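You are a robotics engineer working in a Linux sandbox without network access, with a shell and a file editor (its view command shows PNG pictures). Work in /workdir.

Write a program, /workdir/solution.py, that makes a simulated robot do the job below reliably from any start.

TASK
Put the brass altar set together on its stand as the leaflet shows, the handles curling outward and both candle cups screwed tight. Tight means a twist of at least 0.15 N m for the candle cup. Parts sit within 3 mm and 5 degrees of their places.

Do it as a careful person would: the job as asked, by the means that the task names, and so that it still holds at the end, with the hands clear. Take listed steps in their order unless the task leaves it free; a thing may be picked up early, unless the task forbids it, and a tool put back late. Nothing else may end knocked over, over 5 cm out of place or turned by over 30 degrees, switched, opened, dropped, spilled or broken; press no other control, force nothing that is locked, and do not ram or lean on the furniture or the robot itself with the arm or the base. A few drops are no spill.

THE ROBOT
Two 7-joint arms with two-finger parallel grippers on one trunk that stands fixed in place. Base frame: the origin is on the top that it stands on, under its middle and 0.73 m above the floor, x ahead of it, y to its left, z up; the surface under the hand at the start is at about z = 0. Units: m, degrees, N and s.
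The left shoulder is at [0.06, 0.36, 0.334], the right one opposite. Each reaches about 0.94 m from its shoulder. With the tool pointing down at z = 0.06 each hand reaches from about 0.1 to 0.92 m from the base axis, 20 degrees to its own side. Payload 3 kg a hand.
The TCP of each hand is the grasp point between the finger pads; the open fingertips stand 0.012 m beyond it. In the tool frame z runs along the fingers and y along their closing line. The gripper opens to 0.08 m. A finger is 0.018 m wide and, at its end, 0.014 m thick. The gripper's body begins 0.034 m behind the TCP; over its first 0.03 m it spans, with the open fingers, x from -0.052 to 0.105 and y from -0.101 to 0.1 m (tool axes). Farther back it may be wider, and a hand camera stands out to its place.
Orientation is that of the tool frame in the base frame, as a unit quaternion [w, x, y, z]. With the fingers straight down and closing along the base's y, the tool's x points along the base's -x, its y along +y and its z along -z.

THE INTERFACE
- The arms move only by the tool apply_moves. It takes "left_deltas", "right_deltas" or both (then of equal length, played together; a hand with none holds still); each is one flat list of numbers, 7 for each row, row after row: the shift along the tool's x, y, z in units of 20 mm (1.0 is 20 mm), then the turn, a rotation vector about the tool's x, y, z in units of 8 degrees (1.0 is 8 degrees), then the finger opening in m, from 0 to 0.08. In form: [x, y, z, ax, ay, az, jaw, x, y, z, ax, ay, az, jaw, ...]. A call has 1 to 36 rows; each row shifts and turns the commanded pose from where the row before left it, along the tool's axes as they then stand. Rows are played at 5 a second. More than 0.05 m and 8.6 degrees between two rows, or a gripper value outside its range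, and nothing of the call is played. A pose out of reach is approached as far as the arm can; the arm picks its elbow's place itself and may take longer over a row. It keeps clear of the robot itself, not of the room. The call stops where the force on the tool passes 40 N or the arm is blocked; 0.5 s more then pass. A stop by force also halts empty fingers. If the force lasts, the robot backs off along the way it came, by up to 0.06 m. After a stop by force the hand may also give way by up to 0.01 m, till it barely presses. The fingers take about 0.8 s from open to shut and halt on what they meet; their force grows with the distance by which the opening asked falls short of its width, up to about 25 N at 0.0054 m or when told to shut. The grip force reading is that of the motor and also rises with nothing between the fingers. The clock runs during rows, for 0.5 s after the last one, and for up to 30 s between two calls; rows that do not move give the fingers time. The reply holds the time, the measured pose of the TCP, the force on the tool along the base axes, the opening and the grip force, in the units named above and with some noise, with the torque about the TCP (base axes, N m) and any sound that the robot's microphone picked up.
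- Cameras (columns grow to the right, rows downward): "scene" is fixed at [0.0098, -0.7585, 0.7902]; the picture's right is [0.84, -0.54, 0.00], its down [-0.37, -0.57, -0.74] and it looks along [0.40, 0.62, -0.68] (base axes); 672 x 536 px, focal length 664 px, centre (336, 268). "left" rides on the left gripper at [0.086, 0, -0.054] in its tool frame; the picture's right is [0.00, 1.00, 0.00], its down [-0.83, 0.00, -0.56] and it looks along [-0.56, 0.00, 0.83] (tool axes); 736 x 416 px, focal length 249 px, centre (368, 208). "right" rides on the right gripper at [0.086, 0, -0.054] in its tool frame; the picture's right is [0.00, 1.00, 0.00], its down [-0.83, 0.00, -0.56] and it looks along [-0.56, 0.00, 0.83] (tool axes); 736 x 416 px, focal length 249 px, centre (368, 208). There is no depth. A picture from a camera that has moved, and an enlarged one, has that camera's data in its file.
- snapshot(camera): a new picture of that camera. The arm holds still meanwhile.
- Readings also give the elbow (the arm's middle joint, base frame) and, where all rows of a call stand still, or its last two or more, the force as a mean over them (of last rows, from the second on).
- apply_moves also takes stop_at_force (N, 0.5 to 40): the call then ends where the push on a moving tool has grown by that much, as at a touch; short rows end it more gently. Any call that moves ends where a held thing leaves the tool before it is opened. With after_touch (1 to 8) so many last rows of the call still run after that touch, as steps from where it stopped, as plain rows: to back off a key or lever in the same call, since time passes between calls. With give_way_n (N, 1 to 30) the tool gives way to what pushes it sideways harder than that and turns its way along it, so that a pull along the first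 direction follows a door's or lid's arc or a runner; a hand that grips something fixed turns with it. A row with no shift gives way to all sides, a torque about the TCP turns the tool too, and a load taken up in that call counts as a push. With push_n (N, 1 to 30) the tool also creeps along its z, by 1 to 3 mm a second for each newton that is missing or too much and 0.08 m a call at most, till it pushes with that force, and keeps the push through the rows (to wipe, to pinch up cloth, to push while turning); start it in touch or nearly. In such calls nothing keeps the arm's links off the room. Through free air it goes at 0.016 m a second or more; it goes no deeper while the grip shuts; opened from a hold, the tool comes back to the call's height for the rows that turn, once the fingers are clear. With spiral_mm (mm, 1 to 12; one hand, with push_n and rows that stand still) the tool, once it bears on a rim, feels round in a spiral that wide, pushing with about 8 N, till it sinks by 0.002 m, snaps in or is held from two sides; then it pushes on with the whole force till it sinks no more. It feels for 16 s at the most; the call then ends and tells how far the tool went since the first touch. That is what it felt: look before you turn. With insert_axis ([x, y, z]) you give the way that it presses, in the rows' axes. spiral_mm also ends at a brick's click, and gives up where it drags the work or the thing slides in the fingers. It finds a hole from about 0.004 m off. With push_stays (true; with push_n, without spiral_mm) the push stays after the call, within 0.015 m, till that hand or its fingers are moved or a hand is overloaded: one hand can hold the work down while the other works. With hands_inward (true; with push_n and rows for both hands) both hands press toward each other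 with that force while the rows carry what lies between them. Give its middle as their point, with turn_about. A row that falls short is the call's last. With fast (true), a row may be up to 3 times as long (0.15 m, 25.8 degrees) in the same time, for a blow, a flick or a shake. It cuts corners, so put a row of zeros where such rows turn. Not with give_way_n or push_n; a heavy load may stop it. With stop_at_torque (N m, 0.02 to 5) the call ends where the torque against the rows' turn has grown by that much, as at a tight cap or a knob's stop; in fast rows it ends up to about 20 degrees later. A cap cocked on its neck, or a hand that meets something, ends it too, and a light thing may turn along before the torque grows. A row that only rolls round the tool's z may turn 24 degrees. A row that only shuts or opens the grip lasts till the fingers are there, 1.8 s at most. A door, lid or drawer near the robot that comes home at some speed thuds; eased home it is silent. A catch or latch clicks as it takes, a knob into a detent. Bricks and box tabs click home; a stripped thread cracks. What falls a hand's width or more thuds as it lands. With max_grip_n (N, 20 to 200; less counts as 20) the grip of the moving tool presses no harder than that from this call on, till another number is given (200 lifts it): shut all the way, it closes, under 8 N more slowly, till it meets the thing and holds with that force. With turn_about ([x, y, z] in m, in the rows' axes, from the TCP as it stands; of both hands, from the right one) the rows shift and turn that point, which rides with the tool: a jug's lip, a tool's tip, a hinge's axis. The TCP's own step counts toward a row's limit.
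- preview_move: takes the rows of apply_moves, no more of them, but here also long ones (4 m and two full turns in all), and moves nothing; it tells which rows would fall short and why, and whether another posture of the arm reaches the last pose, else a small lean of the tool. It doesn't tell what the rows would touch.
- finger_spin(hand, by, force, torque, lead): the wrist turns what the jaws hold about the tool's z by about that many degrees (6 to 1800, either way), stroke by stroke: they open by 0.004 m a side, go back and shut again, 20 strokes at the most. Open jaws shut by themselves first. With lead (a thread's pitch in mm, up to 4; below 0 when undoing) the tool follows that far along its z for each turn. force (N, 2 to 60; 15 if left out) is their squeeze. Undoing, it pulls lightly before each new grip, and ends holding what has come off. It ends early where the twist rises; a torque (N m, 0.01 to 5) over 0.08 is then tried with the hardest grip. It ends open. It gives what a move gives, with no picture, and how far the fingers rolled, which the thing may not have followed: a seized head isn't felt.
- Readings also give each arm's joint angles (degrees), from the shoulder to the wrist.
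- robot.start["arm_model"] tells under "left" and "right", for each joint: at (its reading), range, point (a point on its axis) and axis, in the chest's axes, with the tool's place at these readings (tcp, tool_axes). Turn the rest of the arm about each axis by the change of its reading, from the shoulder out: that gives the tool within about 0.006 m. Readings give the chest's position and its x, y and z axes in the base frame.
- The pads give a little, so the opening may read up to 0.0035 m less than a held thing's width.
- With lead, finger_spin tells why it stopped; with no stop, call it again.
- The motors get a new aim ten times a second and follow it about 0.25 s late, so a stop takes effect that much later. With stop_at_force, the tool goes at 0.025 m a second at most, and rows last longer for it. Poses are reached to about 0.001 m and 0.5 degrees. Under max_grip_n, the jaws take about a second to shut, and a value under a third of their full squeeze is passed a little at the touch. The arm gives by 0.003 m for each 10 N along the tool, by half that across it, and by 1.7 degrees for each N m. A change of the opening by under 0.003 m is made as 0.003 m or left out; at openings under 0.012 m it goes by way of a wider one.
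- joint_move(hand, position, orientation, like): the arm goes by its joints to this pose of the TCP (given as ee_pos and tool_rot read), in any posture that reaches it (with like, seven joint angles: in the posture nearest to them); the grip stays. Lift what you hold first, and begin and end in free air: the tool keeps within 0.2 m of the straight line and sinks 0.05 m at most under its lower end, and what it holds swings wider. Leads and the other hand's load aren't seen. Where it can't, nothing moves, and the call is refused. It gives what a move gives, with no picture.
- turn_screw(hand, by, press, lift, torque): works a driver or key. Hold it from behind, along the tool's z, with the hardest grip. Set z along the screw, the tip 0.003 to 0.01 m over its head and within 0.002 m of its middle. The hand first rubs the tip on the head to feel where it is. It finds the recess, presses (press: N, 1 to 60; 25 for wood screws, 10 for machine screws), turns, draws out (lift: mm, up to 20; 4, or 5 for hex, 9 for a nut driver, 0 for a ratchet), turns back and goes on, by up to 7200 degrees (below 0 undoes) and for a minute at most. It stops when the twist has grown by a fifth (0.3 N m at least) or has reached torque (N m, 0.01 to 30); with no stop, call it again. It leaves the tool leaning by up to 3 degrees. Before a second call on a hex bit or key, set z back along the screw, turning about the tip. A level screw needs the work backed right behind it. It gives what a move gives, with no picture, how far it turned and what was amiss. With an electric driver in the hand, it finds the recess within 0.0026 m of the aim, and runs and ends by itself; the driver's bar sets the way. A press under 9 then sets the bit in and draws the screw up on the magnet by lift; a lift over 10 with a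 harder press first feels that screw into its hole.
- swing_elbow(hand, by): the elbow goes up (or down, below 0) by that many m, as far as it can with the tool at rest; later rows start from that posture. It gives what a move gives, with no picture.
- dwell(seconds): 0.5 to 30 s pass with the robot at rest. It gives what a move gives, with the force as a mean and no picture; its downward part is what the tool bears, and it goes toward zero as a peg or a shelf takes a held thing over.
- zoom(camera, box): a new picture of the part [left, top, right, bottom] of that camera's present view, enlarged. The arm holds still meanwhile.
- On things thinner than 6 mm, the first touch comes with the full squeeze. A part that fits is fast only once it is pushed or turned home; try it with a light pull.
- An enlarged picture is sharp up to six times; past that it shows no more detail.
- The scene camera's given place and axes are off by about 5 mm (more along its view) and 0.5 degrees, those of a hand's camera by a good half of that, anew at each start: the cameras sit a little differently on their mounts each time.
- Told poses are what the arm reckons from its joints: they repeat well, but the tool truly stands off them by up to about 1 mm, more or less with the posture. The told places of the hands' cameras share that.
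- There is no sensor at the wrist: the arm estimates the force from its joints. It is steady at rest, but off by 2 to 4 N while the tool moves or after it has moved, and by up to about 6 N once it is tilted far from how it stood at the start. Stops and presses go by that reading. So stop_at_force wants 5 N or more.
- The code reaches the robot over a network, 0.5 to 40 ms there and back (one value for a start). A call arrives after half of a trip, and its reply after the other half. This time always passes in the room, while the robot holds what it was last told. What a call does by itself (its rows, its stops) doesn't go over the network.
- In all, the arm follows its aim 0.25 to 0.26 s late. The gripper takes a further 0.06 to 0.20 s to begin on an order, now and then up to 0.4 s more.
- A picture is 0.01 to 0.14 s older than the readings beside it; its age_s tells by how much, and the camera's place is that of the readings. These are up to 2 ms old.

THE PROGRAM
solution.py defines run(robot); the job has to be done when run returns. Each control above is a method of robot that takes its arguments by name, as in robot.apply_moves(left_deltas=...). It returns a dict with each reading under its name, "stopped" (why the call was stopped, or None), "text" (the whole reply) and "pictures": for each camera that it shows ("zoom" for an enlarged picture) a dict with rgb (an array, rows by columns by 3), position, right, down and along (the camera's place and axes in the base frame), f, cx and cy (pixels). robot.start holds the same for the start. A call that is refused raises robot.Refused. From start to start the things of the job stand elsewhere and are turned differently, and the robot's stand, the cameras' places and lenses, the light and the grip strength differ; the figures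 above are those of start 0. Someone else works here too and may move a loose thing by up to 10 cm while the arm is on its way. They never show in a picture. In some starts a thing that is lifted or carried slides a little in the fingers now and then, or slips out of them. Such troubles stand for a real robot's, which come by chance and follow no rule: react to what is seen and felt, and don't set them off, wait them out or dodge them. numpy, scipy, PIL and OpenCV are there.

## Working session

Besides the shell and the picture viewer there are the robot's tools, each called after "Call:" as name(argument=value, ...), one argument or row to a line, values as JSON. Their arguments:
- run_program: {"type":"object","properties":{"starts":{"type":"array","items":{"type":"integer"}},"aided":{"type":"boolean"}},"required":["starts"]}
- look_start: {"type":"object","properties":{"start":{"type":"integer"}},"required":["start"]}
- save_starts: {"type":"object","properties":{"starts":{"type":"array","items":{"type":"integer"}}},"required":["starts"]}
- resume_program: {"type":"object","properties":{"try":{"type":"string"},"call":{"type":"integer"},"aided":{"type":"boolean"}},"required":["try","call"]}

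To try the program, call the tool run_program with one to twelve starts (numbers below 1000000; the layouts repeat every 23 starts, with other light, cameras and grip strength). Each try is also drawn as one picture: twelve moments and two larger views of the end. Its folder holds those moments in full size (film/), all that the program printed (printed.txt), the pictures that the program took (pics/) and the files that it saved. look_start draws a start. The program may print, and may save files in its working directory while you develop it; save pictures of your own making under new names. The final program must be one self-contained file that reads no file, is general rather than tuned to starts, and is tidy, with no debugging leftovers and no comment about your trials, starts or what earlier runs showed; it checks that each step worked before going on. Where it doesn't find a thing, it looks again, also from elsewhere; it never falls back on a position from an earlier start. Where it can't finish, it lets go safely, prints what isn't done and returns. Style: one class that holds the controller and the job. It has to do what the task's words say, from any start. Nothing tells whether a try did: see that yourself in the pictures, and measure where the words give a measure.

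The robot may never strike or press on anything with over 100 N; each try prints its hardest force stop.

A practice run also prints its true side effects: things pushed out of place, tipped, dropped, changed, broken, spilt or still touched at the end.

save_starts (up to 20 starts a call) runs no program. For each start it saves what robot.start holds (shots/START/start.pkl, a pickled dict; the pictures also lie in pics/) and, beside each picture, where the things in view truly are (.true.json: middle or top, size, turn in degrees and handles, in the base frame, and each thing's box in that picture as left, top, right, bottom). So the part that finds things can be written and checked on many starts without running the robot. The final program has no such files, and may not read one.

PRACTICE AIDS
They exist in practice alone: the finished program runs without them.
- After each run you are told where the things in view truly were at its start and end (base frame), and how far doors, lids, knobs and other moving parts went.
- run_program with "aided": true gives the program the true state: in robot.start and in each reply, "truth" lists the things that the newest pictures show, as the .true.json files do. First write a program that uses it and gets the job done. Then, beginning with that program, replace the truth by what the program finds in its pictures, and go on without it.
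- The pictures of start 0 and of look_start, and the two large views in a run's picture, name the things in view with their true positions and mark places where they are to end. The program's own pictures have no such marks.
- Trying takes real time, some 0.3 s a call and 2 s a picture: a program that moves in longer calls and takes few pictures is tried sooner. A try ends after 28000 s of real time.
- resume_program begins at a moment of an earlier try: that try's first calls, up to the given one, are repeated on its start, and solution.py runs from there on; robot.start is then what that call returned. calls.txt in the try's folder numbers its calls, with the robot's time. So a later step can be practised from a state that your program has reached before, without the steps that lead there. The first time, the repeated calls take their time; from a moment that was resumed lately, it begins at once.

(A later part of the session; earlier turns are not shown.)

```bash
cd /workdir && wc -l src/*.py && cat build.sh
```

```text
   95 src/10_head.py
  175 src/20_shapes.py
  298 src/30_arm.py
  185 src/40_see.py
  359 src/50_find.py
  279 src/60_handle.py
  220 src/70_job.py
    4 src/99_run.py
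 1615 total
#!/bin/bash
cd /workdir
if [ -n "$1" ]; then cat $(ls src/*.py | grep -v 99_) dev/common.py "$@" > solution.py; else cat src/*.py > solution.py; fi
python3 -m py_compile solution.py
```

```bash
cd /workdir && cat src/10_head.py src/20_shapes.py src/30_arm.py
```

```text
"""Assembles the brass altar set on its stand with two arms and their hand cameras."""
import cv2
import numpy as np
from scipy import ndimage
from scipy.spatial import ConvexHull
from scipy.spatial.transform import Rotation

X, Y, Z = np.eye(3)
HANDS = ("left", "right")
OPEN = 0.08


# ---------------------------------------------------------------- geometry
# A pose is a 4 x 4 matrix. Lengths are in m and angles in degrees.

def unit(v):
    v = np.asarray(v, float)
    return v / np.linalg.norm(v, axis=-1, keepdims=True)


def turn(axis, degrees):
    """The pose that turns about an axis through the origin."""
    pose = np.eye(4)
    pose[:3, :3] = Rotation.from_rotvec(unit(axis) * np.radians(degrees)).as_matrix()
    return pose


def shift(x, y=None, z=None):
    pose = np.eye(4)
    pose[:3, 3] = x if y is None else (x, y, z)
    return pose


def nudge(step):
    """The pose of a small step: a shift, then a rotation vector in radians."""
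    pose = shift(step[:3])
    pose[:3, :3] = Rotation.from_rotvec(step[3:6]).as_matrix()
    return pose


def inverse(pose):
    return np.linalg.inv(pose)


def carry(pose, points):
    """Points moved by one pose, or by each of a stack of poses."""
    return points @ np.swapaxes(pose[..., :3, :3], -1, -2) + pose[..., None, :3, 3]


def apart(a, b):
    """The distance and the angle between two poses."""
    cosine = (np.trace(a[:3, :3].T @ b[:3, :3]) - 1) / 2
    return np.linalg.norm(a[:3, 3] - b[:3, 3]), np.degrees(np.arccos(np.clip(cosine, -1, 1)))


def lean(pose):
    """The angle between a pose's z and the vertical."""
    return np.degrees(np.arccos(np.clip(pose[2, 2], -1, 1)))


def heading(v):
    return np.degrees(np.arctan2(v[1], v[0]))


def about(point, move):
    """The same move, with its turn about a point."""
    return shift(point) @ move @ shift(-np.asarray(point))


DOWN = turn(Y, 180)
MOUNT = np.array([[0, -0.8262, -0.5634, 0.086], [1, 0, 0, 0], [0, -0.5634, 0.8262, -0.054], [0, 0, 0, 1]])
MOUNT[:3, :3] = Rotation.from_matrix(MOUNT[:3, :3]).as_matrix()


def hand_balls(opening):
    """Balls (x, y, z, radius) that fill the hand, in the tool frame; the fingers' come first."""
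    balls = []
    for side in (-1, 1):
        inner = opening / 2
        balls += [(x, side * (inner + y), z, 0.004) for x in (-0.0055, 0.0055) for y in (0.004, 0.0105)
                  for z in (-0.002, 0.0085)]
        balls += [(x, side * (inner + y), z, 0.007) for x in (-0.004, 0.004)
                  for y, z in ((0.013, -0.012), (0.018, -0.021), (0.019, -0.031))]
    balls += [(x, y, -0.042, 0.007) for x in (-0.013, 0.013) for y in np.linspace(-0.094, 0.094, 15)]
    balls += [(0, y, -0.058, 0.023) for y in np.linspace(-0.081, 0.081, 9)]
    balls += [(0, y, -0.088, 0.031) for y in np.linspace(-0.075, 0.075, 6)]
    balls += [(-0.047, y, z, 0.007) for y in (-0.015, 0, 0.015) for z in (-0.051, -0.078)]
    balls += [(-0.04, 0, -0.064, 0.017), (0.094, 0, -0.066, 0.018), (0.065, 0, -0.08, 0.01), (0.045, 0, -0.088, 0.01)]
    balls += [(0.096, y, -0.053, 0.005) for y in (-0.009, 0.009)]
    balls += [(0, 0, -0.14, 0.052), (0, 0.058, -0.13, 0.036), (0, -0.085, -0.112, 0.024), (0, 0, -0.19, 0.055),
              (0, 0, -0.23, 0.055)]
    return np.array(balls)


FINGER_BALLS = 28


# ---------------------------------------------------------------- the things
# A shape is a list of convex pieces, each given by its corner points. A part's z runs up from its foot.

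def lathe(profile, sides, x=0.0, y=0.0):
    """The pieces of a turned body, from its profile of (radius, height) in mm."""
    profile = np.array(profile, float)
    steps = np.diff(profile, axis=0)
    hollows = 1 + np.flatnonzero(steps[:-1, 0] * steps[1:, 1] < steps[:-1, 1] * steps[1:, 0])
    angles = np.linspace(0, 2 * np.pi, sides, endpoint=False)
    runs = [profile[a:b + 1] for a, b in zip([0, *hollows], [*hollows, len(profile)])]
    return [np.concatenate([np.c_[x + r * np.cos(angles), y + r * np.sin(angles), np.full(sides, z)]
                            for r, z in run]) / 1000 for run in runs if run[-1, 1] > run[0, 1]]


def plate(corners, thickness):
    """A piece from its corners (y, z) and its thickness along x, in mm."""
    return np.array([(x, y, z) for y, z in corners for x in (-thickness / 2, thickness / 2)]) / 1000


def block(xs, ys, zs):
    """A piece from its spans in mm."""
    return np.array([(x, y, z) for x in xs for y in ys for z in zs]) / 1000


ROD_Y, ROD_TOP, COLLAR, PLINTH, BOARD = 0.122, 0.146, 0.052, 0.024, 0.012
EAR_Y, EAR_TOP = 0.046, 0.0793
PROFILES = {
    "stand": [(33.9, 27.9), (33.9, 28), (27.5, 31), (25, 37), (13.7, 46.5), (13.7, 52), (3.7, 52), (3.7, 143.7),
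              (2.5, 146)],
    "censer": [(8, 27), (22, 30), (33.7, 35.5), (42, 49.3), (42, 59.5), (35.3, 73.2), (25.5, 79.3), (25.5, 99.9),
               (28.1, 99.9), (28.1, 102.9)],
    "leg": [(5.5, 0.2), (5.5, 9), (7.6, 23), (9.5, 36)],
    "lid": [(18.5, 0), (21.3, 2), (21.3, 8), (28, 8), (28, 10.4), (24.3, 17.4), (13.6, 26.2), (4.9, 28.3), (4.9, 31.2),
            (9.5, 35.2), (9.5, 45), (1, 55)],
    "stem": [(13.95, 0), (13.95, 4), (9, 8), (16.8, 21.5), (16.1, 30.5), (9.5, 43), (8.4, 55), (12, 60.1), (12, 66)],
    "pan": [(14, 0), (14, 4.2), (28.05, 8), (28.05, 18)],
    "cup": [(11, 0), (11, 2.9), (9, 6), (14.25, 14.1), (14.25, 36.1)],
    "candle": [(6, 0), (8, 3), (8, 70), (3, 75)],
    "ring": [(15.7, 0), (15.7, 14)],
}
HANDLE_RUNGS = [((-7.6, 13.3), (7.6, 13.3)), ((-6.9, 28.9), (4.5, 29.2)), ((-8.1, 42.7), (3.4, 41.6)),
                ((-3.3, 57.2), (6.4, 51.9)), ((5.5, 66.3), (11.6, 57.1)), ((16.9, 69.3), (18.4, 59.3)),
                ((22.5, 65.6), (20.6, 60.1))]
ROUND = ("lid", "stem", "pan", "cup", "candle")


def build_shapes(sides):
    shapes = {kind: lathe(PROFILES[kind], sides) for kind in ("censer", "ring", *ROUND)}
    shapes["stand"] = [piece for side in (-1, 1) for piece in lathe(PROFILES["stand"], sides, y=side * 1000 * ROD_Y)]
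    for angle in np.radians((60, 180, 300)):
        shapes["censer"] += lathe(PROFILES["leg"], sides // 2, 29 * np.cos(angle), 29 * np.sin(angle))
    shapes["censer"] += [block((-6.5, 6.5), (side * 36.5, side * 55.5), (59.8, 1000 * EAR_TOP)) for side in (-1, 1)]
    shapes["handle"] = [block((-3, 3), (-5.8, 5.8), (0, 13.3))]
    shapes["handle"] += [plate(a + b, 6) for a, b in zip(HANDLE_RUNGS, HANDLE_RUNGS[1:])]
    shapes["block"] = [block((-12.3, 12.3), (-18.3, 18.3), (-2, 12))]
    shapes["plinth"] = [block((-52, 52), (-165, 165), (0, 1000 * PLINTH))]
    shapes["leaflet"] = [carry(turn(Z, -90), plate([(-105, 0), (100, 0), (70, 275), (45, 275), (-105, 12)], 436))]
    shapes["board"] = [block((-120, 200), (-430, 430), (-1000 * BOARD, 0)), block((189, 200), (-430, 430), (0, 16))]
    shapes["furniture"] = [block((-600, 450), (593, 1200), (-700, 85)), block((-600, 450), (640, 1200), (0, 150)),
                           block((-50, 400), (640, 1200), (0, 290)), block((430, 1000), (-900, 200), (-700, 220))]
    shapes["unknown"] = [block((-150, 600), (-900, 900), (-700, 0))]
    shapes["mast"] = [block((-90, 30), (-60, 60), (0, 1100))]
    return shapes


def build_solid(pieces):
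    """The face planes of each piece, the middle and half size of the whole, and points on its skin."""
    hulls = [ConvexHull(piece) for piece in pieces]
    skin = np.concatenate([hull.points[hull.simplices[:, i]] * t + hull.points[hull.simplices[:, i - 1]] * (1 - t)
                           for hull in hulls for i in range(3) for t in (0, 0.25, 0.5, 0.75)])
    low, high = skin.min(0), skin.max(0)
    bevels = unit([v for v in np.mgrid[-1:2, -1:2, -1:2].reshape(3, -1).T if v.any()])
    planes = [np.unique(np.r_[hull.equations, np.c_[bevels, -(hull.points @ bevels.T).max(0)]].round(6), axis=0)
              for hull in hulls]
    return dict(planes=planes, middle=(low + high) / 2, half=(high - low) / 2,
                skin=skin[np.unique((skin / 0.009).round(), axis=0, return_index=True)[1]])


def outside(kind, points):
    """How far points, given in a thing's frame, lie outside it; near its edges the figure falls a little short."""
    return np.min([(points @ planes[:, :3].T + planes[:, 3]).max(-1) for planes in SOLIDS[kind]["planes"]], 0)


SHAPES = build_shapes(40)
SOLIDS = {kind: build_solid(pieces) for kind, pieces in build_shapes(16).items()}
SCENERY = ("plinth", "leaflet", "board", "furniture", "mast", "unknown")
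PARTS = {"censer": 1, "handle": 2, "lid": 1, "stem": 2, "pan": 2, "cup": 2, "candle": 2}
HOLDERS = {"handle": "block", "candle": "ring", "stand": "plinth"}
WOODEN = tuple(HOLDERS.values())
TABLE = ((-0.5, -0.58), (0.39, 0.59))
FACE = shift(-0.097, 0, 0) @ turn(Y, -60)
RESTING_TILTS = {"censer": (0, 81, 109, 180), "lid": (0, 30, 115), "stem": (0, 90, 180), "pan": (0, 30, 150, 180),
                 "cup": (0, 90, 180), "candle": (0, 70, 90), "handle": (0, 90), "stand": (0,)}
RESTING_ROLLS = {("censer", 109): (-30, 0, 30, 150, 180, 210), ("handle", 90): (-45, 0, 45, 135, 180, 225)}
LAYING_TILTS = {"censer": (0,), "lid": (0, 115), "stem": (0, 90), "pan": (0,), "cup": (0, 90, 110), "candle": (90,),
                "handle": (90, -90)}


def attitudes(kind):
    """The ways in which a part may be turned while it rests."""
    headings = {0: [0], 180: [0]} if kind in ROUND else {0: range(-30, 31, 5)} if kind == "stand" else {}
    return [turn(Z, angle) @ turn(Y, tilt) @ turn(Z, roll) for tilt in RESTING_TILTS[kind]
            for roll in RESTING_ROLLS.get((kind, tilt), [0])
            for angle in headings.get(tilt, range(0, 360, 30 if kind == "pan" else 15))]


def lowest(kind, pose):
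    return min(carry(pose, piece)[:, 2].min() for piece in SHAPES[kind])


def tidy(kind, pose):
    """The same pose, made exactly upright where it nearly is; a round part's y is made level."""
    tilt, middle = lean(pose), SOLIDS[kind]["middle"]
    tilt = 0 if tilt < 2.5 else 180 if tilt > 177.5 else tilt
    if kind in ROUND:
        turned = turn(Z, heading(pose[:3, 2]) if 0 < tilt < 180 else 0) @ turn(Y, tilt)
    elif tilt == 0:
        turned = turn(Z, heading(pose[:3, 0]))
    else:
        return pose
    return shift(carry(pose, middle[None])[0]) @ turned @ shift(-middle)


# Where each part goes: what it sits on, its height there, how deep it engages, and the parts to aim by.
SEATS = {
    "censer": ("stand", 0.0172, 0.007, ("stand",)),
    "handle": ("censer", 0.066, 0.0133, ("censer",)),
    "lid": ("censer", 0.0947, 0.0085, ("censer",)),
    "stem": ("stand", COLLAR, 0.094, ("stand",)),
    "pan": ("stand", 0.118, 0.028, ("stand", "stem")),
    "cup": ("stand", 0.137, 0.009, ("stand", "pan", "stem")),
    "candle": ("stand", 0.151, 0.019, ("cup", "pan", "stand")),
}
CUP_HOME, PITCH, TWIST = 0.134, 1.25, 0.3

# The ways to hold each part: the point between the pads (y, z in mm) with the part's slant there, the width (mm), how
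# far toward the fingertips that point lies (mm), the hand's headings about the part, its tilts from it, and a cost.
ALL_ROUND = range(0, 360, 15)
FINE = (*ALL_ROUND, -7.5, 7.5, 172.5, 187.5)
CUP_TILTS = (0, 15, 30, 40, 50, 60, 75, 90, 105, 120, 130, 140, 150)
HOLDS = {
    "censer": [((0, 89.7, 0), 51, 3, ALL_ROUND, (0, 10, 20, 60, 70, 80, 90), 0)],
    "lid": [((0, 40, 0), 19, 4, ALL_ROUND, (0, 15, 30, 45, 60, 75, 90, 105, 120), 0)],
    "stem": [((0, 62, 0), 24, 4, ALL_ROUND, (0, 15, 30), 0),
             ((0, 26, 0), 33, 4, FINE, (45, 60, 75, 90, 105, 120, 135), 0.5),
             ((0, 26, 0), 33, 8, FINE, (45, 60, 75, 90, 105, 120, 135), 2)],
    "pan": [((0, 13, 0), 56, 4, ALL_ROUND, (0, 10, 20, 30, 45, 60, 75, 90, 105, 120, 135, 150, 165, 180), 0)],
    "cup": [((0, 26, 0), 28.5, 4, FINE, CUP_TILTS, 0), ((0, 26, 0), 28.5, 8, FINE, CUP_TILTS, 2),
            ((0, 18, 0), 28.5, 6, FINE, CUP_TILTS[4:], 2), ((0, 33, 0), 28.5, 6, FINE, CUP_TILTS[4:9], 2)],
    "candle": [((0, 54, 0), 16, 3, ALL_ROUND, (0, 15, 30), 0), ((0, 48, 0), 16, 7, FINE, (45, 60, 75, 90), 0.3)],
    "handle": [((-1.5, 45, 0), 6, 3, (90, 270), (0, 15, 30, 45, 60, 90), 0),
               ((-1.5, 45, 0), 6, 7, (90, 270), (30, 45, 60, 75, 90), 2),
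               ((-0.6, 47, 17), 11.5, 11, (0, 180), (75, 90), 2), ((3, 56, 35), 11.5, 11, (0, 180), (75, 90), 2),
               ((-0.6, 47, 17), 11.5, 6, (0, 180), (60, 75, 90), 2)],
}


def build_grips(kind):
    """Tool poses in the part's frame, with their widths, costs and styles; a style's grips differ only in heading."""
    rows = []
    for number, ((y, z, slant), width, depth, angles, tilts, cost) in enumerate(HOLDS[kind]):
        balls = hand_balls(width / 1000 + 0.01)
        for tilt in sorted({*tilts, *(-tilt for tilt in tilts)}):
            for angle in angles:
                tool = (shift(0, y / 1000, z / 1000) @ turn(X, -slant) @ turn(Z, angle) @ turn(Y, tilt) @ DOWN
                        @ shift(0, 0, -depth / 1000))
                if (outside(kind, carry(tool, balls[:, :3])) - balls[:, 3]).min() > -0.001:
                    rows.append((tool, width / 1000, cost + min(abs(tilt), 90) / 60, 1000 * number + tilt, cost >= 2))
    return dict(zip(("tools", "widths", "costs", "styles", "spare"), map(np.array, zip(*rows))))


GRIPS = {kind: build_grips(kind) for kind in HOLDS}
STANDOFF = shift(0, 0, -0.07)


class AltarSet:
    """The controller of the two arms and the job that they do."""

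    def __init__(self, robot):
        self.robot = robot
        self.state = robot.start
        self.jaw = {hand: OPEN for hand in HANDS}
        self.offsets = {hand: [] for hand in HANDS}
        self.mount = {hand: MOUNT.copy() for hand in HANDS}
        self.load = {hand: None for hand in HANDS}
        self.rng = np.random.default_rng(0)
        self.things = []
        self.board = self.leaflet = self.stand = None
        self.working = None
        self.arms = {}
        for hand in HANDS:
            model = robot.start["arm_model"][hand]
            chest = np.array(robot.start["chest position"])
            tool = shift(chest + model["tcp"])
            tool[:3, :3] = Rotation.from_matrix(np.transpose(model["tool_axes"])).as_matrix()
            self.arms[hand] = dict(at=np.array(model["at"]), limits=np.array(model["range"]).T, tool=tool,
                                   points=chest + model["point"], axes=unit(model["axis"]))

    def add(self, kind, pose):
        """Notes a thing. While a hand holds it, its grip is its pose in that hand's tool frame; once it sits on
        the stand, its side is 1 for the left, -1 for the right or 0."""
        thing = dict(kind=kind, pose=pose, hand=None, grip=None, side=None, holder=None, doubtful=False)
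        self.things.append(thing)
        if kind in HOLDERS and lean(pose) < 15 and pose[2, 3] < 2 * BOARD:
            thing["holder"] = self.add(HOLDERS[kind], pose)
        return thing

    def forget(self, thing):
        self.things = self.others(thing, thing["holder"])

    def others(self, *things):
        return [other for other in self.things if not any(other is thing for thing in things)]

    @staticmethod
    def middle(thing):
        return carry(thing["pose"], SOLIDS[thing["kind"]]["middle"][None])[0]

    # ------------------------------------------------------------ kinematics

    def forward(self, hand, joints):
        """Tool poses, joint points and joint axes for a stack of postures."""
        arm = self.arms[hand]
        angles = np.radians(np.atleast_2d(joints) - arm["at"])
        pose = np.tile(np.eye(4), (len(angles), 1, 1))
        link = pose.copy()
        points, axes = np.zeros((2, len(angles), 7, 3))
        for i, (point, axis) in enumerate(zip(arm["points"], arm["axes"])):
            points[:, i] = pose[:, :3, :3] @ point + pose[:, :3, 3]
            axes[:, i] = pose[:, :3, :3] @ axis
            cross = np.cross(np.eye(3), axis)
            angle = angles[:, i, None, None]
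            link[:, :3, :3] = np.eye(3) + np.sin(angle) * cross + (1 - np.cos(angle)) * (cross @ cross)
            link[:, :3, 3] = point - link[:, :3, :3] @ point
            pose = pose @ link
        return pose @ arm["tool"], points, axes

    def solve(self, hand, goals, joints, relax=0.0, rounds=30):
        """Postures near the given ones that reach the goals, and which of them do."""
        low, high = self.arms[hand]["limits"]
        joints = np.array(joints, float)
        for i in range(rounds + 1):
            tool, points, axes = self.forward(hand, joints)
            spin = Rotation.from_matrix(goals[:, :3, :3] @ np.swapaxes(tool[:, :3, :3], 1, 2)).as_rotvec()
            error = np.c_[goals[:, :3, 3] - tool[:, :3, 3], 0.3 * spin]
            if i == rounds:
                return joints, np.linalg.norm(error, axis=1) < 5e-4
            across = np.concatenate([np.cross(axes, tool[:, None, :3, 3] - points), 0.3 * axes], 2)
            jacobian = np.swapaxes(across, 1, 2)
            wish = np.zeros_like(joints)
            if relax and i < rounds - 6:
                wish = np.clip(low + 30 - joints, 0, 30) - np.clip(joints - high + 30, 0, 30)
                wish[:, [2, 4]] -= joints[:, [2, 4]] * (0.25, 0.1)
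                wish = np.radians(relax * wish)
            rest = error - (jacobian @ wish[..., None])[..., 0]
            step = wish + (across @ np.linalg.solve(jacobian @ across + 2e-4 * np.eye(6), rest[..., None]))[..., 0]
            step /= np.maximum(1, np.abs(step).max(1, keepdims=True) / 0.45)
            joints = np.clip(joints + np.degrees(step), low + 2, high - 2)

    def strain(self, hand, joints):
        """How awkward postures are: near a limit, folded, stretched or with the elbow far to the side."""
        low, high = self.arms[hand]["limits"]
        room = np.minimum(joints - low, high - joints)
        cost = (np.clip(1 - room / 25, 0, 1) ** 2).sum(-1) * 3 + np.clip((45 - joints[..., 3]) / 20, 0, 5) ** 2
        cost += (joints[..., 2] / 100) ** 2 + (joints[..., 4] / 150) ** 2
        return np.where(room.min(-1) < 5, np.inf, cost)

    def postures(self, hand, goals):
        """Several postures for each goal, with the number of the goal that each belongs to."""
        arm = self.arms[hand]
        low, high = arm["limits"]
        offset = goals[:, :3, 3] - 0.2 * goals[:, :3, 2] - arm["points"][0]
        bearing = np.degrees(np.arctan2(offset[:, 1], offset[:, 0])) * arm["axes"][0, 2]
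        seeds = np.array([(0, 0, 0, 135, 0, 45, 0), (45, 10, -45, 135, 60, 60, 0), (-45, 10, 45, 135, -60, 60, 0),
                          (45, 10, -45, 135, -60, 60, 0), (-45, 10, 45, 135, 60, 60, 0)], float)
        index = np.repeat(np.arange(len(goals)), len(seeds))
        joints = np.tile(seeds, (len(goals), 1))
        joints[:, 0] += bearing[index]
        for _ in range(2):
            tool, _, axes = self.forward(hand, joints)
            rest = np.swapaxes(tool[:, :3, :3], 1, 2) @ goals[index, :3, :3]
            roll = np.degrees(np.arctan2(rest[:, 1, 0] - rest[:, 0, 1], rest[:, 0, 0] + rest[:, 1, 1]))
            start = (low[6] + high[6]) / 2 - 180
            joints[:, 6] = (joints[:, 6] + roll * np.sign((axes[:, 6] * tool[:, :3, 2]).sum(1)) - start) % 360 + start
            joints, reached = self.solve(hand, goals[index], joints, relax=0.5, rounds=16)
        keep = reached & np.isfinite(self.strain(hand, joints))
        return index[keep], joints[keep]

    # ------------------------------------------------------------ clearance

    def arm_balls(self, hand, joints):
        """Centres and radii of balls that fill the arm from the shoulder to the wrist, and the tool poses."""
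        tool, points, axes = self.forward(hand, joints)
        shoulder, upper, elbow, wrist = (points[:, i] for i in (1, 2, 3, 5))
        forearm = axes[:, 4] * ((wrist - elbow) * axes[:, 4]).sum(1, keepdims=True)
        balls = [(shoulder + t * (upper - shoulder), 0.07) for t in (0, 0.3, 0.6, 0.85)]
        balls += [(elbow + s * axes[:, 3], 0.065) for s in (-0.055, 0.055)]
        balls += [(wrist - t * forearm, 0.062) for t in (0.8, 0.6)]
        balls += [(wrist - 0.35 * forearm + s * axes[:, 5], 0.045) for s in (-0.06, 0.06)]
        balls += [(wrist + s * axes[:, 5], 0.06) for s in (-0.075, 0, 0.075)]
        return np.stack([b[0] for b in balls], 1), np.array([b[1] for b in balls]), tool

    def gaps(self, centres, radii, without=()):
        """The least gap, up to 0.04, between each set of balls and the table with the things on it."""
        flat = centres.reshape(-1, 3)
        sizes = np.broadcast_to(radii, centres.shape[:-1]).ravel()
        gap = np.minimum(flat[:, 2] - sizes, 0.04)
        low, high = flat.min(0) - sizes.max() - 0.04, flat.max(0) + sizes.max() + 0.04
        for thing in self.others(*without):
            pose, solid = thing["pose"], SOLIDS[thing["kind"]]
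            middle, extent = self.middle(thing), np.abs(pose[:3, :3]) @ solid["half"]
            if thing["hand"] or (middle - extent > high).any() or (middle + extent < low).any():
                continue
            local = (flat - pose[:3, 3]) @ pose[:3, :3]
            near = np.flatnonzero((np.abs(local - solid["middle"]) - solid["half"]).max(1) - sizes < gap)
            if len(near):
                gap[near] = np.minimum(gap[near], outside(thing["kind"], local[near]) - sizes[near])
        return gap.reshape(centres.shape[:-1]).min(-1)

    def link_gaps(self, hand, joints, alone=False):
        """The least gap between the arm and the room, itself, both columns and, unless alone, the other arm."""
        centres, radii, tool = self.arm_balls(hand, joints)
        gap = self.gaps(centres[:, 2:], radii[2:])
        own = hand_balls(OPEN)
        own = own[(own[:, 3] > 0.015) | (np.arange(len(own)) % 7 == 0)]
        ends = np.concatenate([centres[:, 8:], carry(tool, own[:, :3])], 1)
        end_radii = np.r_[radii[8:], own[:, 3]]
        other = HANDS[hand == "left"]
        mine, my_radii = np.concatenate([centres[:, 4:8], ends], 1), np.r_[radii[4:8], end_radii]
        for arm, balls, sizes, shoulder in ((hand, ends, end_radii, 0.1), (other, mine, my_radii, 0.15)):
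            offset = balls - self.arms[arm]["points"][1]
            gap = np.minimum(gap, (np.linalg.norm(offset, axis=-1) - sizes).min(1) - shoulder)
            offset[..., 2] = np.maximum(offset[..., 2], 0)
            gap = np.minimum(gap, (np.linalg.norm(offset, axis=-1) - sizes).min(1) - 0.098)
        upper = np.linalg.norm(ends[:, 5:, None] - centres[:, None, 1:4], axis=-1).min(2) - end_radii[5:] - 0.065
        gap = np.minimum(gap, upper.min(1))
        if alone:
            return gap
        theirs, their_radii, their_tool = self.arm_balls(other, self.joints(other))
        theirs = np.r_[theirs[0], carry(their_tool[0], np.array([(0, 0, -0.05), (0, 0, -0.17)]))]
        their_radii = np.r_[their_radii, 0.125, 0.1] + 0.015
        between = np.linalg.norm(mine[:, :, None] - theirs, axis=-1) - their_radii - my_radii[:, None]
        return np.minimum(gap, between.min((1, 2)))

    def free_gaps(self, hand, joints):
        """The least gap of the whole arm, the hand and what it holds."""
        balls = hand_balls(self.jaw[hand])
        if self.load[hand] is not None:
            skin = carry(self.load[hand]["grip"], SOLIDS[self.load[hand]["kind"]]["skin"])
            balls = np.r_[balls, np.c_[skin, np.zeros(len(skin))]]
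        tool = self.forward(hand, joints)[0]
        return np.minimum(self.gaps(carry(tool, balls[:, :3]), balls[:, 3]), self.link_gaps(hand, joints))

    # ------------------------------------------------------------ moving

    def call(self, control, **arguments):
        reply = getattr(self.robot, control)(**arguments)
        if "left_ee_pos" in reply:
            self.state = reply
        return reply

    def joints(self, hand):
        return np.array(self.state[hand + "_joint angles"])

    def width(self, hand):
        return self.state[hand + "_grip_width"]

    def force(self, hand):
        return np.array(self.state[hand + "_force"])

    def tool(self, hand):
        pose = shift(self.state[hand + "_ee_pos"])
        pose[:3, :3] = Rotation.from_quat(np.roll(self.state[hand + "_tool_rot"], -1)).as_matrix()
        return pose

    def play(self, hand, rows, **options):
        """Plays rows of (shift, rotation vector in radians) in the tool's axes; tells why they stopped."""
        for first in range(0, len(rows), 36):
            flat = [float(v) for row in rows[first:first + 36]
                    for v in (*(row[:3] / 0.02), *(np.degrees(row[3:]) / 8), self.jaw[hand])]
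            stopped = self.call("apply_moves", **{hand + "_deltas": flat}, **options)["stopped"]
            if stopped:
                return stopped
        return None

    def slide(self, hand, goal, stride=0.02, start=None, rest=0, **options):
        """Moves the tool along a straight line."""
        move = inverse(self.tool(hand) if start is None else start) @ goal
        spin = Rotation.from_matrix(move[:3, :3]).as_rotvec()
        count = int(max(np.linalg.norm(move[:3, 3]) / stride, np.linalg.norm(spin) / 0.11)) + 1
        rows = [np.r_[Rotation.from_rotvec(-spin * i / count).apply(move[:3, 3]), spin] / count for i in range(count)]
        return self.play(hand, rows + [np.zeros(6)] * rest, **options)

    def set_jaw(self, hand, opening, **options):
        self.jaw[hand] = float(np.clip(opening, 0, OPEN))
        self.play(hand, [np.zeros(6)], **options)
        return self.width(hand)

    def route(self, hand, goal):
        """Postures that lead from the present one to the goal with nothing in the way, or None."""
        start = self.joints(hand)
        ends = self.free_gaps(hand, np.array([start, goal]))

        def clear(*stations):
            path = np.concatenate([np.linspace(a, b, int(np.abs(b - a).max() / 2.5) + 2)
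                                   for a, b in zip(stations, stations[1:])])
            need = np.full(len(path), 0.025)
            for end, gap in zip((start, goal), ends):
                need = np.minimum(need, min(gap, 0.025) - 0.003 + 0.0012 * np.abs(path - end).max(1))
            return all((self.free_gaps(hand, path[i::4]) >= need[i::4]).all() for i in range(min(4, len(path))))

        if clear(start, goal):
            return [goal]
        low, high = self.arms[hand]["limits"]
        pair = np.array([start, goal])
        for rise in (0.05, 0.1, 0.17, 0.25):
            above, reached = self.solve(hand, shift(0, 0, rise) @ self.forward(hand, pair)[0], pair, relax=0.2)
            for stations in ([above[0]], [above[1]], list(above)):
                if reached.all() and clear(start, *stations, goal):
                    return stations + [goal]
        for attempt in range(120):
            via = np.where(self.rng.random(7) < 0.5, pair.mean(0), pair[self.rng.integers(2)])
            via = np.clip(via + self.rng.normal(0, 10 + attempt / 4, 7) - (0, 15, 0, 15, 0, 0, 0), low + 8, high - 8)
            if self.free_gaps(hand, via)[0] > 0.03 and clear(start, via, goal):
                return [via, goal]
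        return None

    def travel(self, hand, goal):
        """Takes the arm to a posture through free air; tells whether it got there."""
        stations = self.route(hand, goal)
        if stations is None:
            return False
        for station in stations:
            start = self.joints(hand)
            count = int((np.abs(station - start) / (35, 30, 35, 30, 45, 45, 90)).max()) + 1
            for joints in np.linspace(start, station, count + 1)[1:]:
                pose = self.forward(hand, joints)[0][0]
                try:
                    reply = self.call("joint_move", hand=hand, position=pose[:3, 3].tolist(),
                                      orientation=np.roll(Rotation.from_matrix(pose[:3, :3]).as_quat(), 1).tolist(),
                                      like=joints.tolist())
                except self.robot.Refused as refusal:
                    self.note("travel refused:", refusal)
                    return False
                if reply["stopped"]:
                    self.note("travel stopped:", reply["stopped"])
                    return False
        return True

    def reach(self, hand, goals, costs=None, margin=0.02):
        """Goes to the easiest of some tool poses in free air; gives its number or None."""
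        goals = np.array(goals)
        index, joints = self.postures(hand, goals)
        if not len(index):
            return None
        cost = self.strain(hand, joints) + np.abs(joints - self.joints(hand)).sum(1) / 300
        cost += 0 if costs is None else np.asarray(costs)[index]
        cost[self.free_gaps(hand, joints) < margin] = np.inf
        for i in np.argsort(cost)[:4]:
            if np.isfinite(cost[i]) and self.travel(hand, joints[i]):
                return index[i]
        return None

    def work_with(self, hand):
        """Parks the other arm; tells whether it is out of the way."""
        other = HANDS[hand == "left"]
        side = 1 if other == "left" else -1
        rests = [shift(0.27, side * 0.62, height) @ turn(Z, side * 50) @ DOWN for height in (0.5, 0.56)]
        if min(apart(self.tool(other), rest)[0] for rest in rests) > 0.02 and self.reach(other, rests, (0, 1)) is None:
            return False
        self.working = hand
        return True
```

```bash
cd /workdir && cat src/40_see.py
```

```text
    # ------------------------------------------------------------ seeing

    def view_of(self, hand, picture):
        """A picture with its camera's pose, its colour measures and the balls of the robot that may hide things."""
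        told = shift(picture["position"])
        told[:3, :3] = Rotation.from_matrix(np.c_[picture["right"], picture["down"], picture["along"]]).as_matrix()
        tool = told @ inverse(MOUNT)
        self.offsets[hand].append(tool[:3, 3] - self.state[hand + "_ee_pos"])
        tool[:3, 3] -= np.median(self.offsets[hand], 0)
        rgb = cv2.GaussianBlur(picture["rgb"].astype(np.float32), (0, 0), 0.7)
        logs = np.log(rgb + 6)
        balls = []
        for arm in HANDS:
            own = hand_balls(self.width(arm))
            centres, radii, _ = self.arm_balls(arm, self.joints(arm))
            own[:, :3] = carry(self.tool(arm), own[:, :3])
            balls += [own[:FINGER_BALLS]] if arm == hand else [own]
            balls += [np.c_[centres[0], radii + 0.015][:8 if arm == hand else None]]
        return dict(hand=hand, tool=tool, pose=tool @ self.mount[hand], f=picture["f"], balls=np.concatenate(balls),
                    centre=np.array([picture["cx"], picture["cy"]]) - 0.5, rgb=rgb, yellow=logs[..., 1] - logs[..., 2],
                    red=0.6 * (logs[..., 0] - logs[..., 1]), gold=(rgb[..., 1] - rgb[..., 2]) / 75)

    @staticmethod
    def project(view, points):
        """The pixels and the depths of points."""
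        local = (points - view["pose"][:3, 3]) @ view["pose"][:3, :3]
        depth = np.maximum(local[..., 2], 0.01)
        return np.clip(view["f"] * local[..., :2] / depth[..., None] + view["centre"], -2e4, 2e4), depth

    @staticmethod
    def sample(image, pixels, outside=0.0):
        pixels = pixels.astype(np.float32)
        return cv2.remap(image, pixels[..., 0], pixels[..., 1], cv2.INTER_LINEAR, borderValue=(outside,) * 3)

    def paint(self, view, kind, pose, mask=None):
        """Adds a part's silhouette to a mask."""
        mask = np.zeros(view["red"].shape, np.uint8) if mask is None else mask
        for piece in SHAPES[kind]:
            pixels, depth = self.project(view, carry(pose, piece))
            if depth.min() > 0.01:
                cv2.fillConvexPoly(mask, cv2.convexHull(np.round(pixels * 8).astype(np.int32)), 255, shift=3)
        return mask

    def cover(self, view, others, depth):
        """The mask of what a view can't tell about a part at some depth: other parts, and the robot in front."""
        mask = np.zeros(view["red"].shape, np.uint8)
        for other in others:
            if other["kind"] not in SCENERY and not other["doubtful"]:
                self.paint(view, other["kind"], view["tool"] @ other["grip"] if other["hand"] else other["pose"], mask)
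        pixels, depths = self.project(view, view["balls"][:, :3])
        for pixel, distance, radius in zip(pixels, depths, view["balls"][:, 3]):
            if radius + 0.01 < distance < depth + radius + 0.02:
                size = view["f"] * (radius + 0.0015) / distance
                cv2.circle(mask, np.round(pixel).astype(int).tolist(), int(size), 255, -1)
        return mask

    def prepare(self, views, thing):
        """Views with what hides a thing in them; for a held thing they stand in the tool frame."""
        prepared = []
        for view in views:
            frame = inverse(view["tool"]) if thing["hand"] else np.eye(4)
            place = view["tool"][:3, 3] if thing["hand"] else self.middle(thing)
            others = [other for other in self.others(thing) if not thing["hand"] or other["kind"] not in WOODEN]
            hidden = self.cover(view, others, self.project(view, place)[1])
            prepared.append(dict(view, hidden=hidden, pose=frame @ view["pose"]))
        return prepared

    def outline(self, view, kind, pose):
        """Points of a part (in its own frame) on its visible outline, and the outline's normals in the picture."""
        points, normals = [], []
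        spacing = max(2.5, 0.0008 * view["f"] / self.project(view, pose[:3, 3])[1])
        for piece in SHAPES[kind]:
            pixels = self.project(view, carry(pose, piece))[0]
            hull = cv2.convexHull(pixels.astype(np.float32), returnPoints=False)[:, 0]
            after = np.roll(hull, -1)
            edges = pixels[after] - pixels[hull]
            lengths = np.linalg.norm(edges, axis=1) + 1e-9
            ends = np.cumsum(lengths)
            marks = np.arange(spacing / 2, min(ends[-1], 6000), spacing)
            i = np.searchsorted(ends, marks)
            rest = ((ends[i] - marks) / lengths[i])[:, None]
            points.append(piece[hull[i]] * rest + piece[after[i]] * (1 - rest))
            normals.append(edges[i, ::-1] * (1, -1) / lengths[i, None])
        points, normals = np.concatenate(points), np.concatenate(normals)
        if not len(points):
            return points, normals
        across = self.project(view, carry(pose, points))[0][:, None] + normals[:, None] * np.array([[-3], [2], [4]])
        keep = self.sample(view["hidden"], across, 255).max(1) < 64
        keep &= self.sample(self.paint(view, kind, pose), across[:, 1:]).max(1) < 128
        return points[keep], normals[keep]

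    def edges(self, view, kind, pixels, normals, reach):
        """How far along each normal the part's colour ends, in pixels, and how clear that edge is (0 to 1)."""
        stride = max(1.0, reach / 8)
        marks = np.arange(-11, 12) * stride
        tint = self.sample(view[{"candle": "red", "stand": "gold"}.get(kind, "yellow")],
                           pixels[:, None] + normals[:, None] * marks[:, None], np.nan)
        tint = np.clip(tint, 0.15, 0.75)
        drop = np.nan_to_num(ndimage.correlate1d(tint, np.array([1, 1, 1, 0, -1, -1, -1]) / 3, axis=1)[:, 3:-3])
        marks = marks[3:-3]
        best = (drop * np.exp(-0.5 * (marks / (1.5 * reach)) ** 2)).argmax(1)
        clear = np.clip(drop[np.arange(len(best)), best] / 0.12 - 0.6, 0, 1)
        offsets = marks[best]
        if stride == 1:
            near = offsets[:, None] + np.arange(-3.5, 4, 0.5)
            colours = self.sample(view["rgb"], pixels[:, None] + normals[:, None] * near[..., None])
            change = colours[:, :-2] - colours[:, 2:]
            change = np.maximum((change * (colours[:, 1] - colours[:, -2])[:, None]).sum(2), 0)
            weights = np.maximum(change - 0.5 * change.max(1, keepdims=True), 0) + 1e-9
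            offsets = (weights * near[:, 1:-1]).sum(1) / weights.sum(1)
        return offsets, clear

    def residuals(self, view, kind, pose, pivot, width):
        """For each outline point: how it answers to a step of the part and of the camera, its distance from the
        edge that is found within some width, how clear that edge is, and how exact it can be."""
        points, normals = self.outline(view, kind, pose)
        if len(points) < 3:
            return np.zeros((0, 15))
        points = carry(pose, points)
        pixels, depth = self.project(view, points)
        pixel_size = depth / view["f"]
        offsets, clear = self.edges(view, kind, pixels, normals, max(3, width / pixel_size.mean()))
        local = np.c_[normals, -(normals * (pixels - view["centre"])).sum(1) / view["f"]]
        push = local @ view["pose"][:3, :3].T
        return np.c_[push, np.cross(points - pivot, push), -local, np.cross(local, carry(inverse(view["pose"]), points)),
                     offsets * pixel_size, clear, np.maximum(0.0002, 0.6 * pixel_size)]

    def fit(self, kind, pose, views, doubt, pivot=None, reach=0.005, calibrate=False):
        """Moves a part till its outline lies on the edges in prepared views.

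        The doubt is the spread of its pose along (m) and about (degrees) the axes, about a pivot. Each of several
        views may stand a little off its told place. The result has the pose, the match (the share of the outline
        that lies on an edge), the count of outline points and, when calibrating, the step of the camera's mount.
        """
        views = [dict(view) for view in views]
        pivot = carry(pose, SOLIDS[kind]["middle"][None])[0] if pivot is None else np.array(pivot, float)
        prior = np.diag(np.r_[doubt[:3], np.radians(doubt[3:]), [0.004] * 3 + [0.01] * 3 if calibrate else [1e-7] * 6,
                              [3e-4 if len(views) > 1 else 1e-7] * (3 * len(views))] ** -2.0)
        total = np.zeros(len(prior))
        for width in (*np.geomspace(reach, 0.0008, 6), 0.0008):
            found = [self.residuals(view, kind, pose, pivot, width) for view in views]
            owners = np.repeat(np.eye(len(views)), [len(part) for part in found], 0)
            found = np.concatenate(found)
            if len(found) < 10:
                return dict(pose=pose, match=0.0, count=0, mount=np.eye(4))
            rows = np.c_[found[:, :12], -(owners[:, :, None] * found[:, None, :3]).reshape(len(found), -1)]
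            errors, clear, scales = found[:, 12:].T
            step = np.zeros(len(prior))
            for slack in (1.0, 0.5, 0.3, 0.25, 0.25):
                misses = (errors - rows @ step) / np.maximum(scales, slack * width)
                weights = clear / (1 + misses ** 2) ** 2 / (4 * scales + width / 2) ** 2
                step = np.linalg.solve(prior + rows.T @ (rows * weights[:, None]),
                                       rows.T @ (weights * errors) - prior @ total)
            total += step
            pose = about(pivot, nudge(step)) @ pose
            pivot = pivot + step[:3]
            for view, offset in zip(views, step[12:].reshape(-1, 3)):
                view["pose"] = shift(offset) @ view["pose"] @ nudge(step[6:12])
        good = (clear > 0.3) & (np.abs(errors - rows @ step) < 0.0002 + 1.5 * scales)
        return dict(pose=pose, match=good.mean(), count=len(good), mount=nudge(total[6:12]))

    def photo(self, hand, points=None, margin=0.015):
        """A view from the hand's camera, enlarged to take in some points with a margin around them."""
        full = self.robot.start["pictures"][hand]
        size = np.array(full["rgb"].shape[1::-1])
        zoom = 1.0
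        if points is not None:
            pixels, depth = self.project(dict(pose=self.tool(hand) @ self.mount[hand], f=full["f"], centre=size / 2),
                                         np.array(points))
            border = full["f"] * margin / depth[:, None]
            low, high = np.clip((pixels - border).min(0), 0, size), np.clip((pixels + border).max(0), 0, size)
            zoom = min(5.5, (size / (high - low + 1)).min())
        if zoom < 1.1:
            return self.view_of(hand, self.call("snapshot", camera=hand)["pictures"][hand])
        half = size / zoom / 2
        middle = np.clip((low + high) / 2, half, size - half)
        box = np.r_[middle - half, middle + half].round().astype(int).tolist()
        return self.view_of(hand, self.call("zoom", camera=hand, box=box)["pictures"]["zoom"])

    @staticmethod
    def aim(point, bearing, dip, distance, roll=0):
        """The tool pose that makes its camera look at a point along a bearing, dipping below the level."""
        camera = shift(point) @ turn(Z, bearing + 90) @ turn(X, 90 + dip) @ shift(0, 0, -distance) @ turn(Z, roll)
        return camera @ inverse(MOUNT)
```

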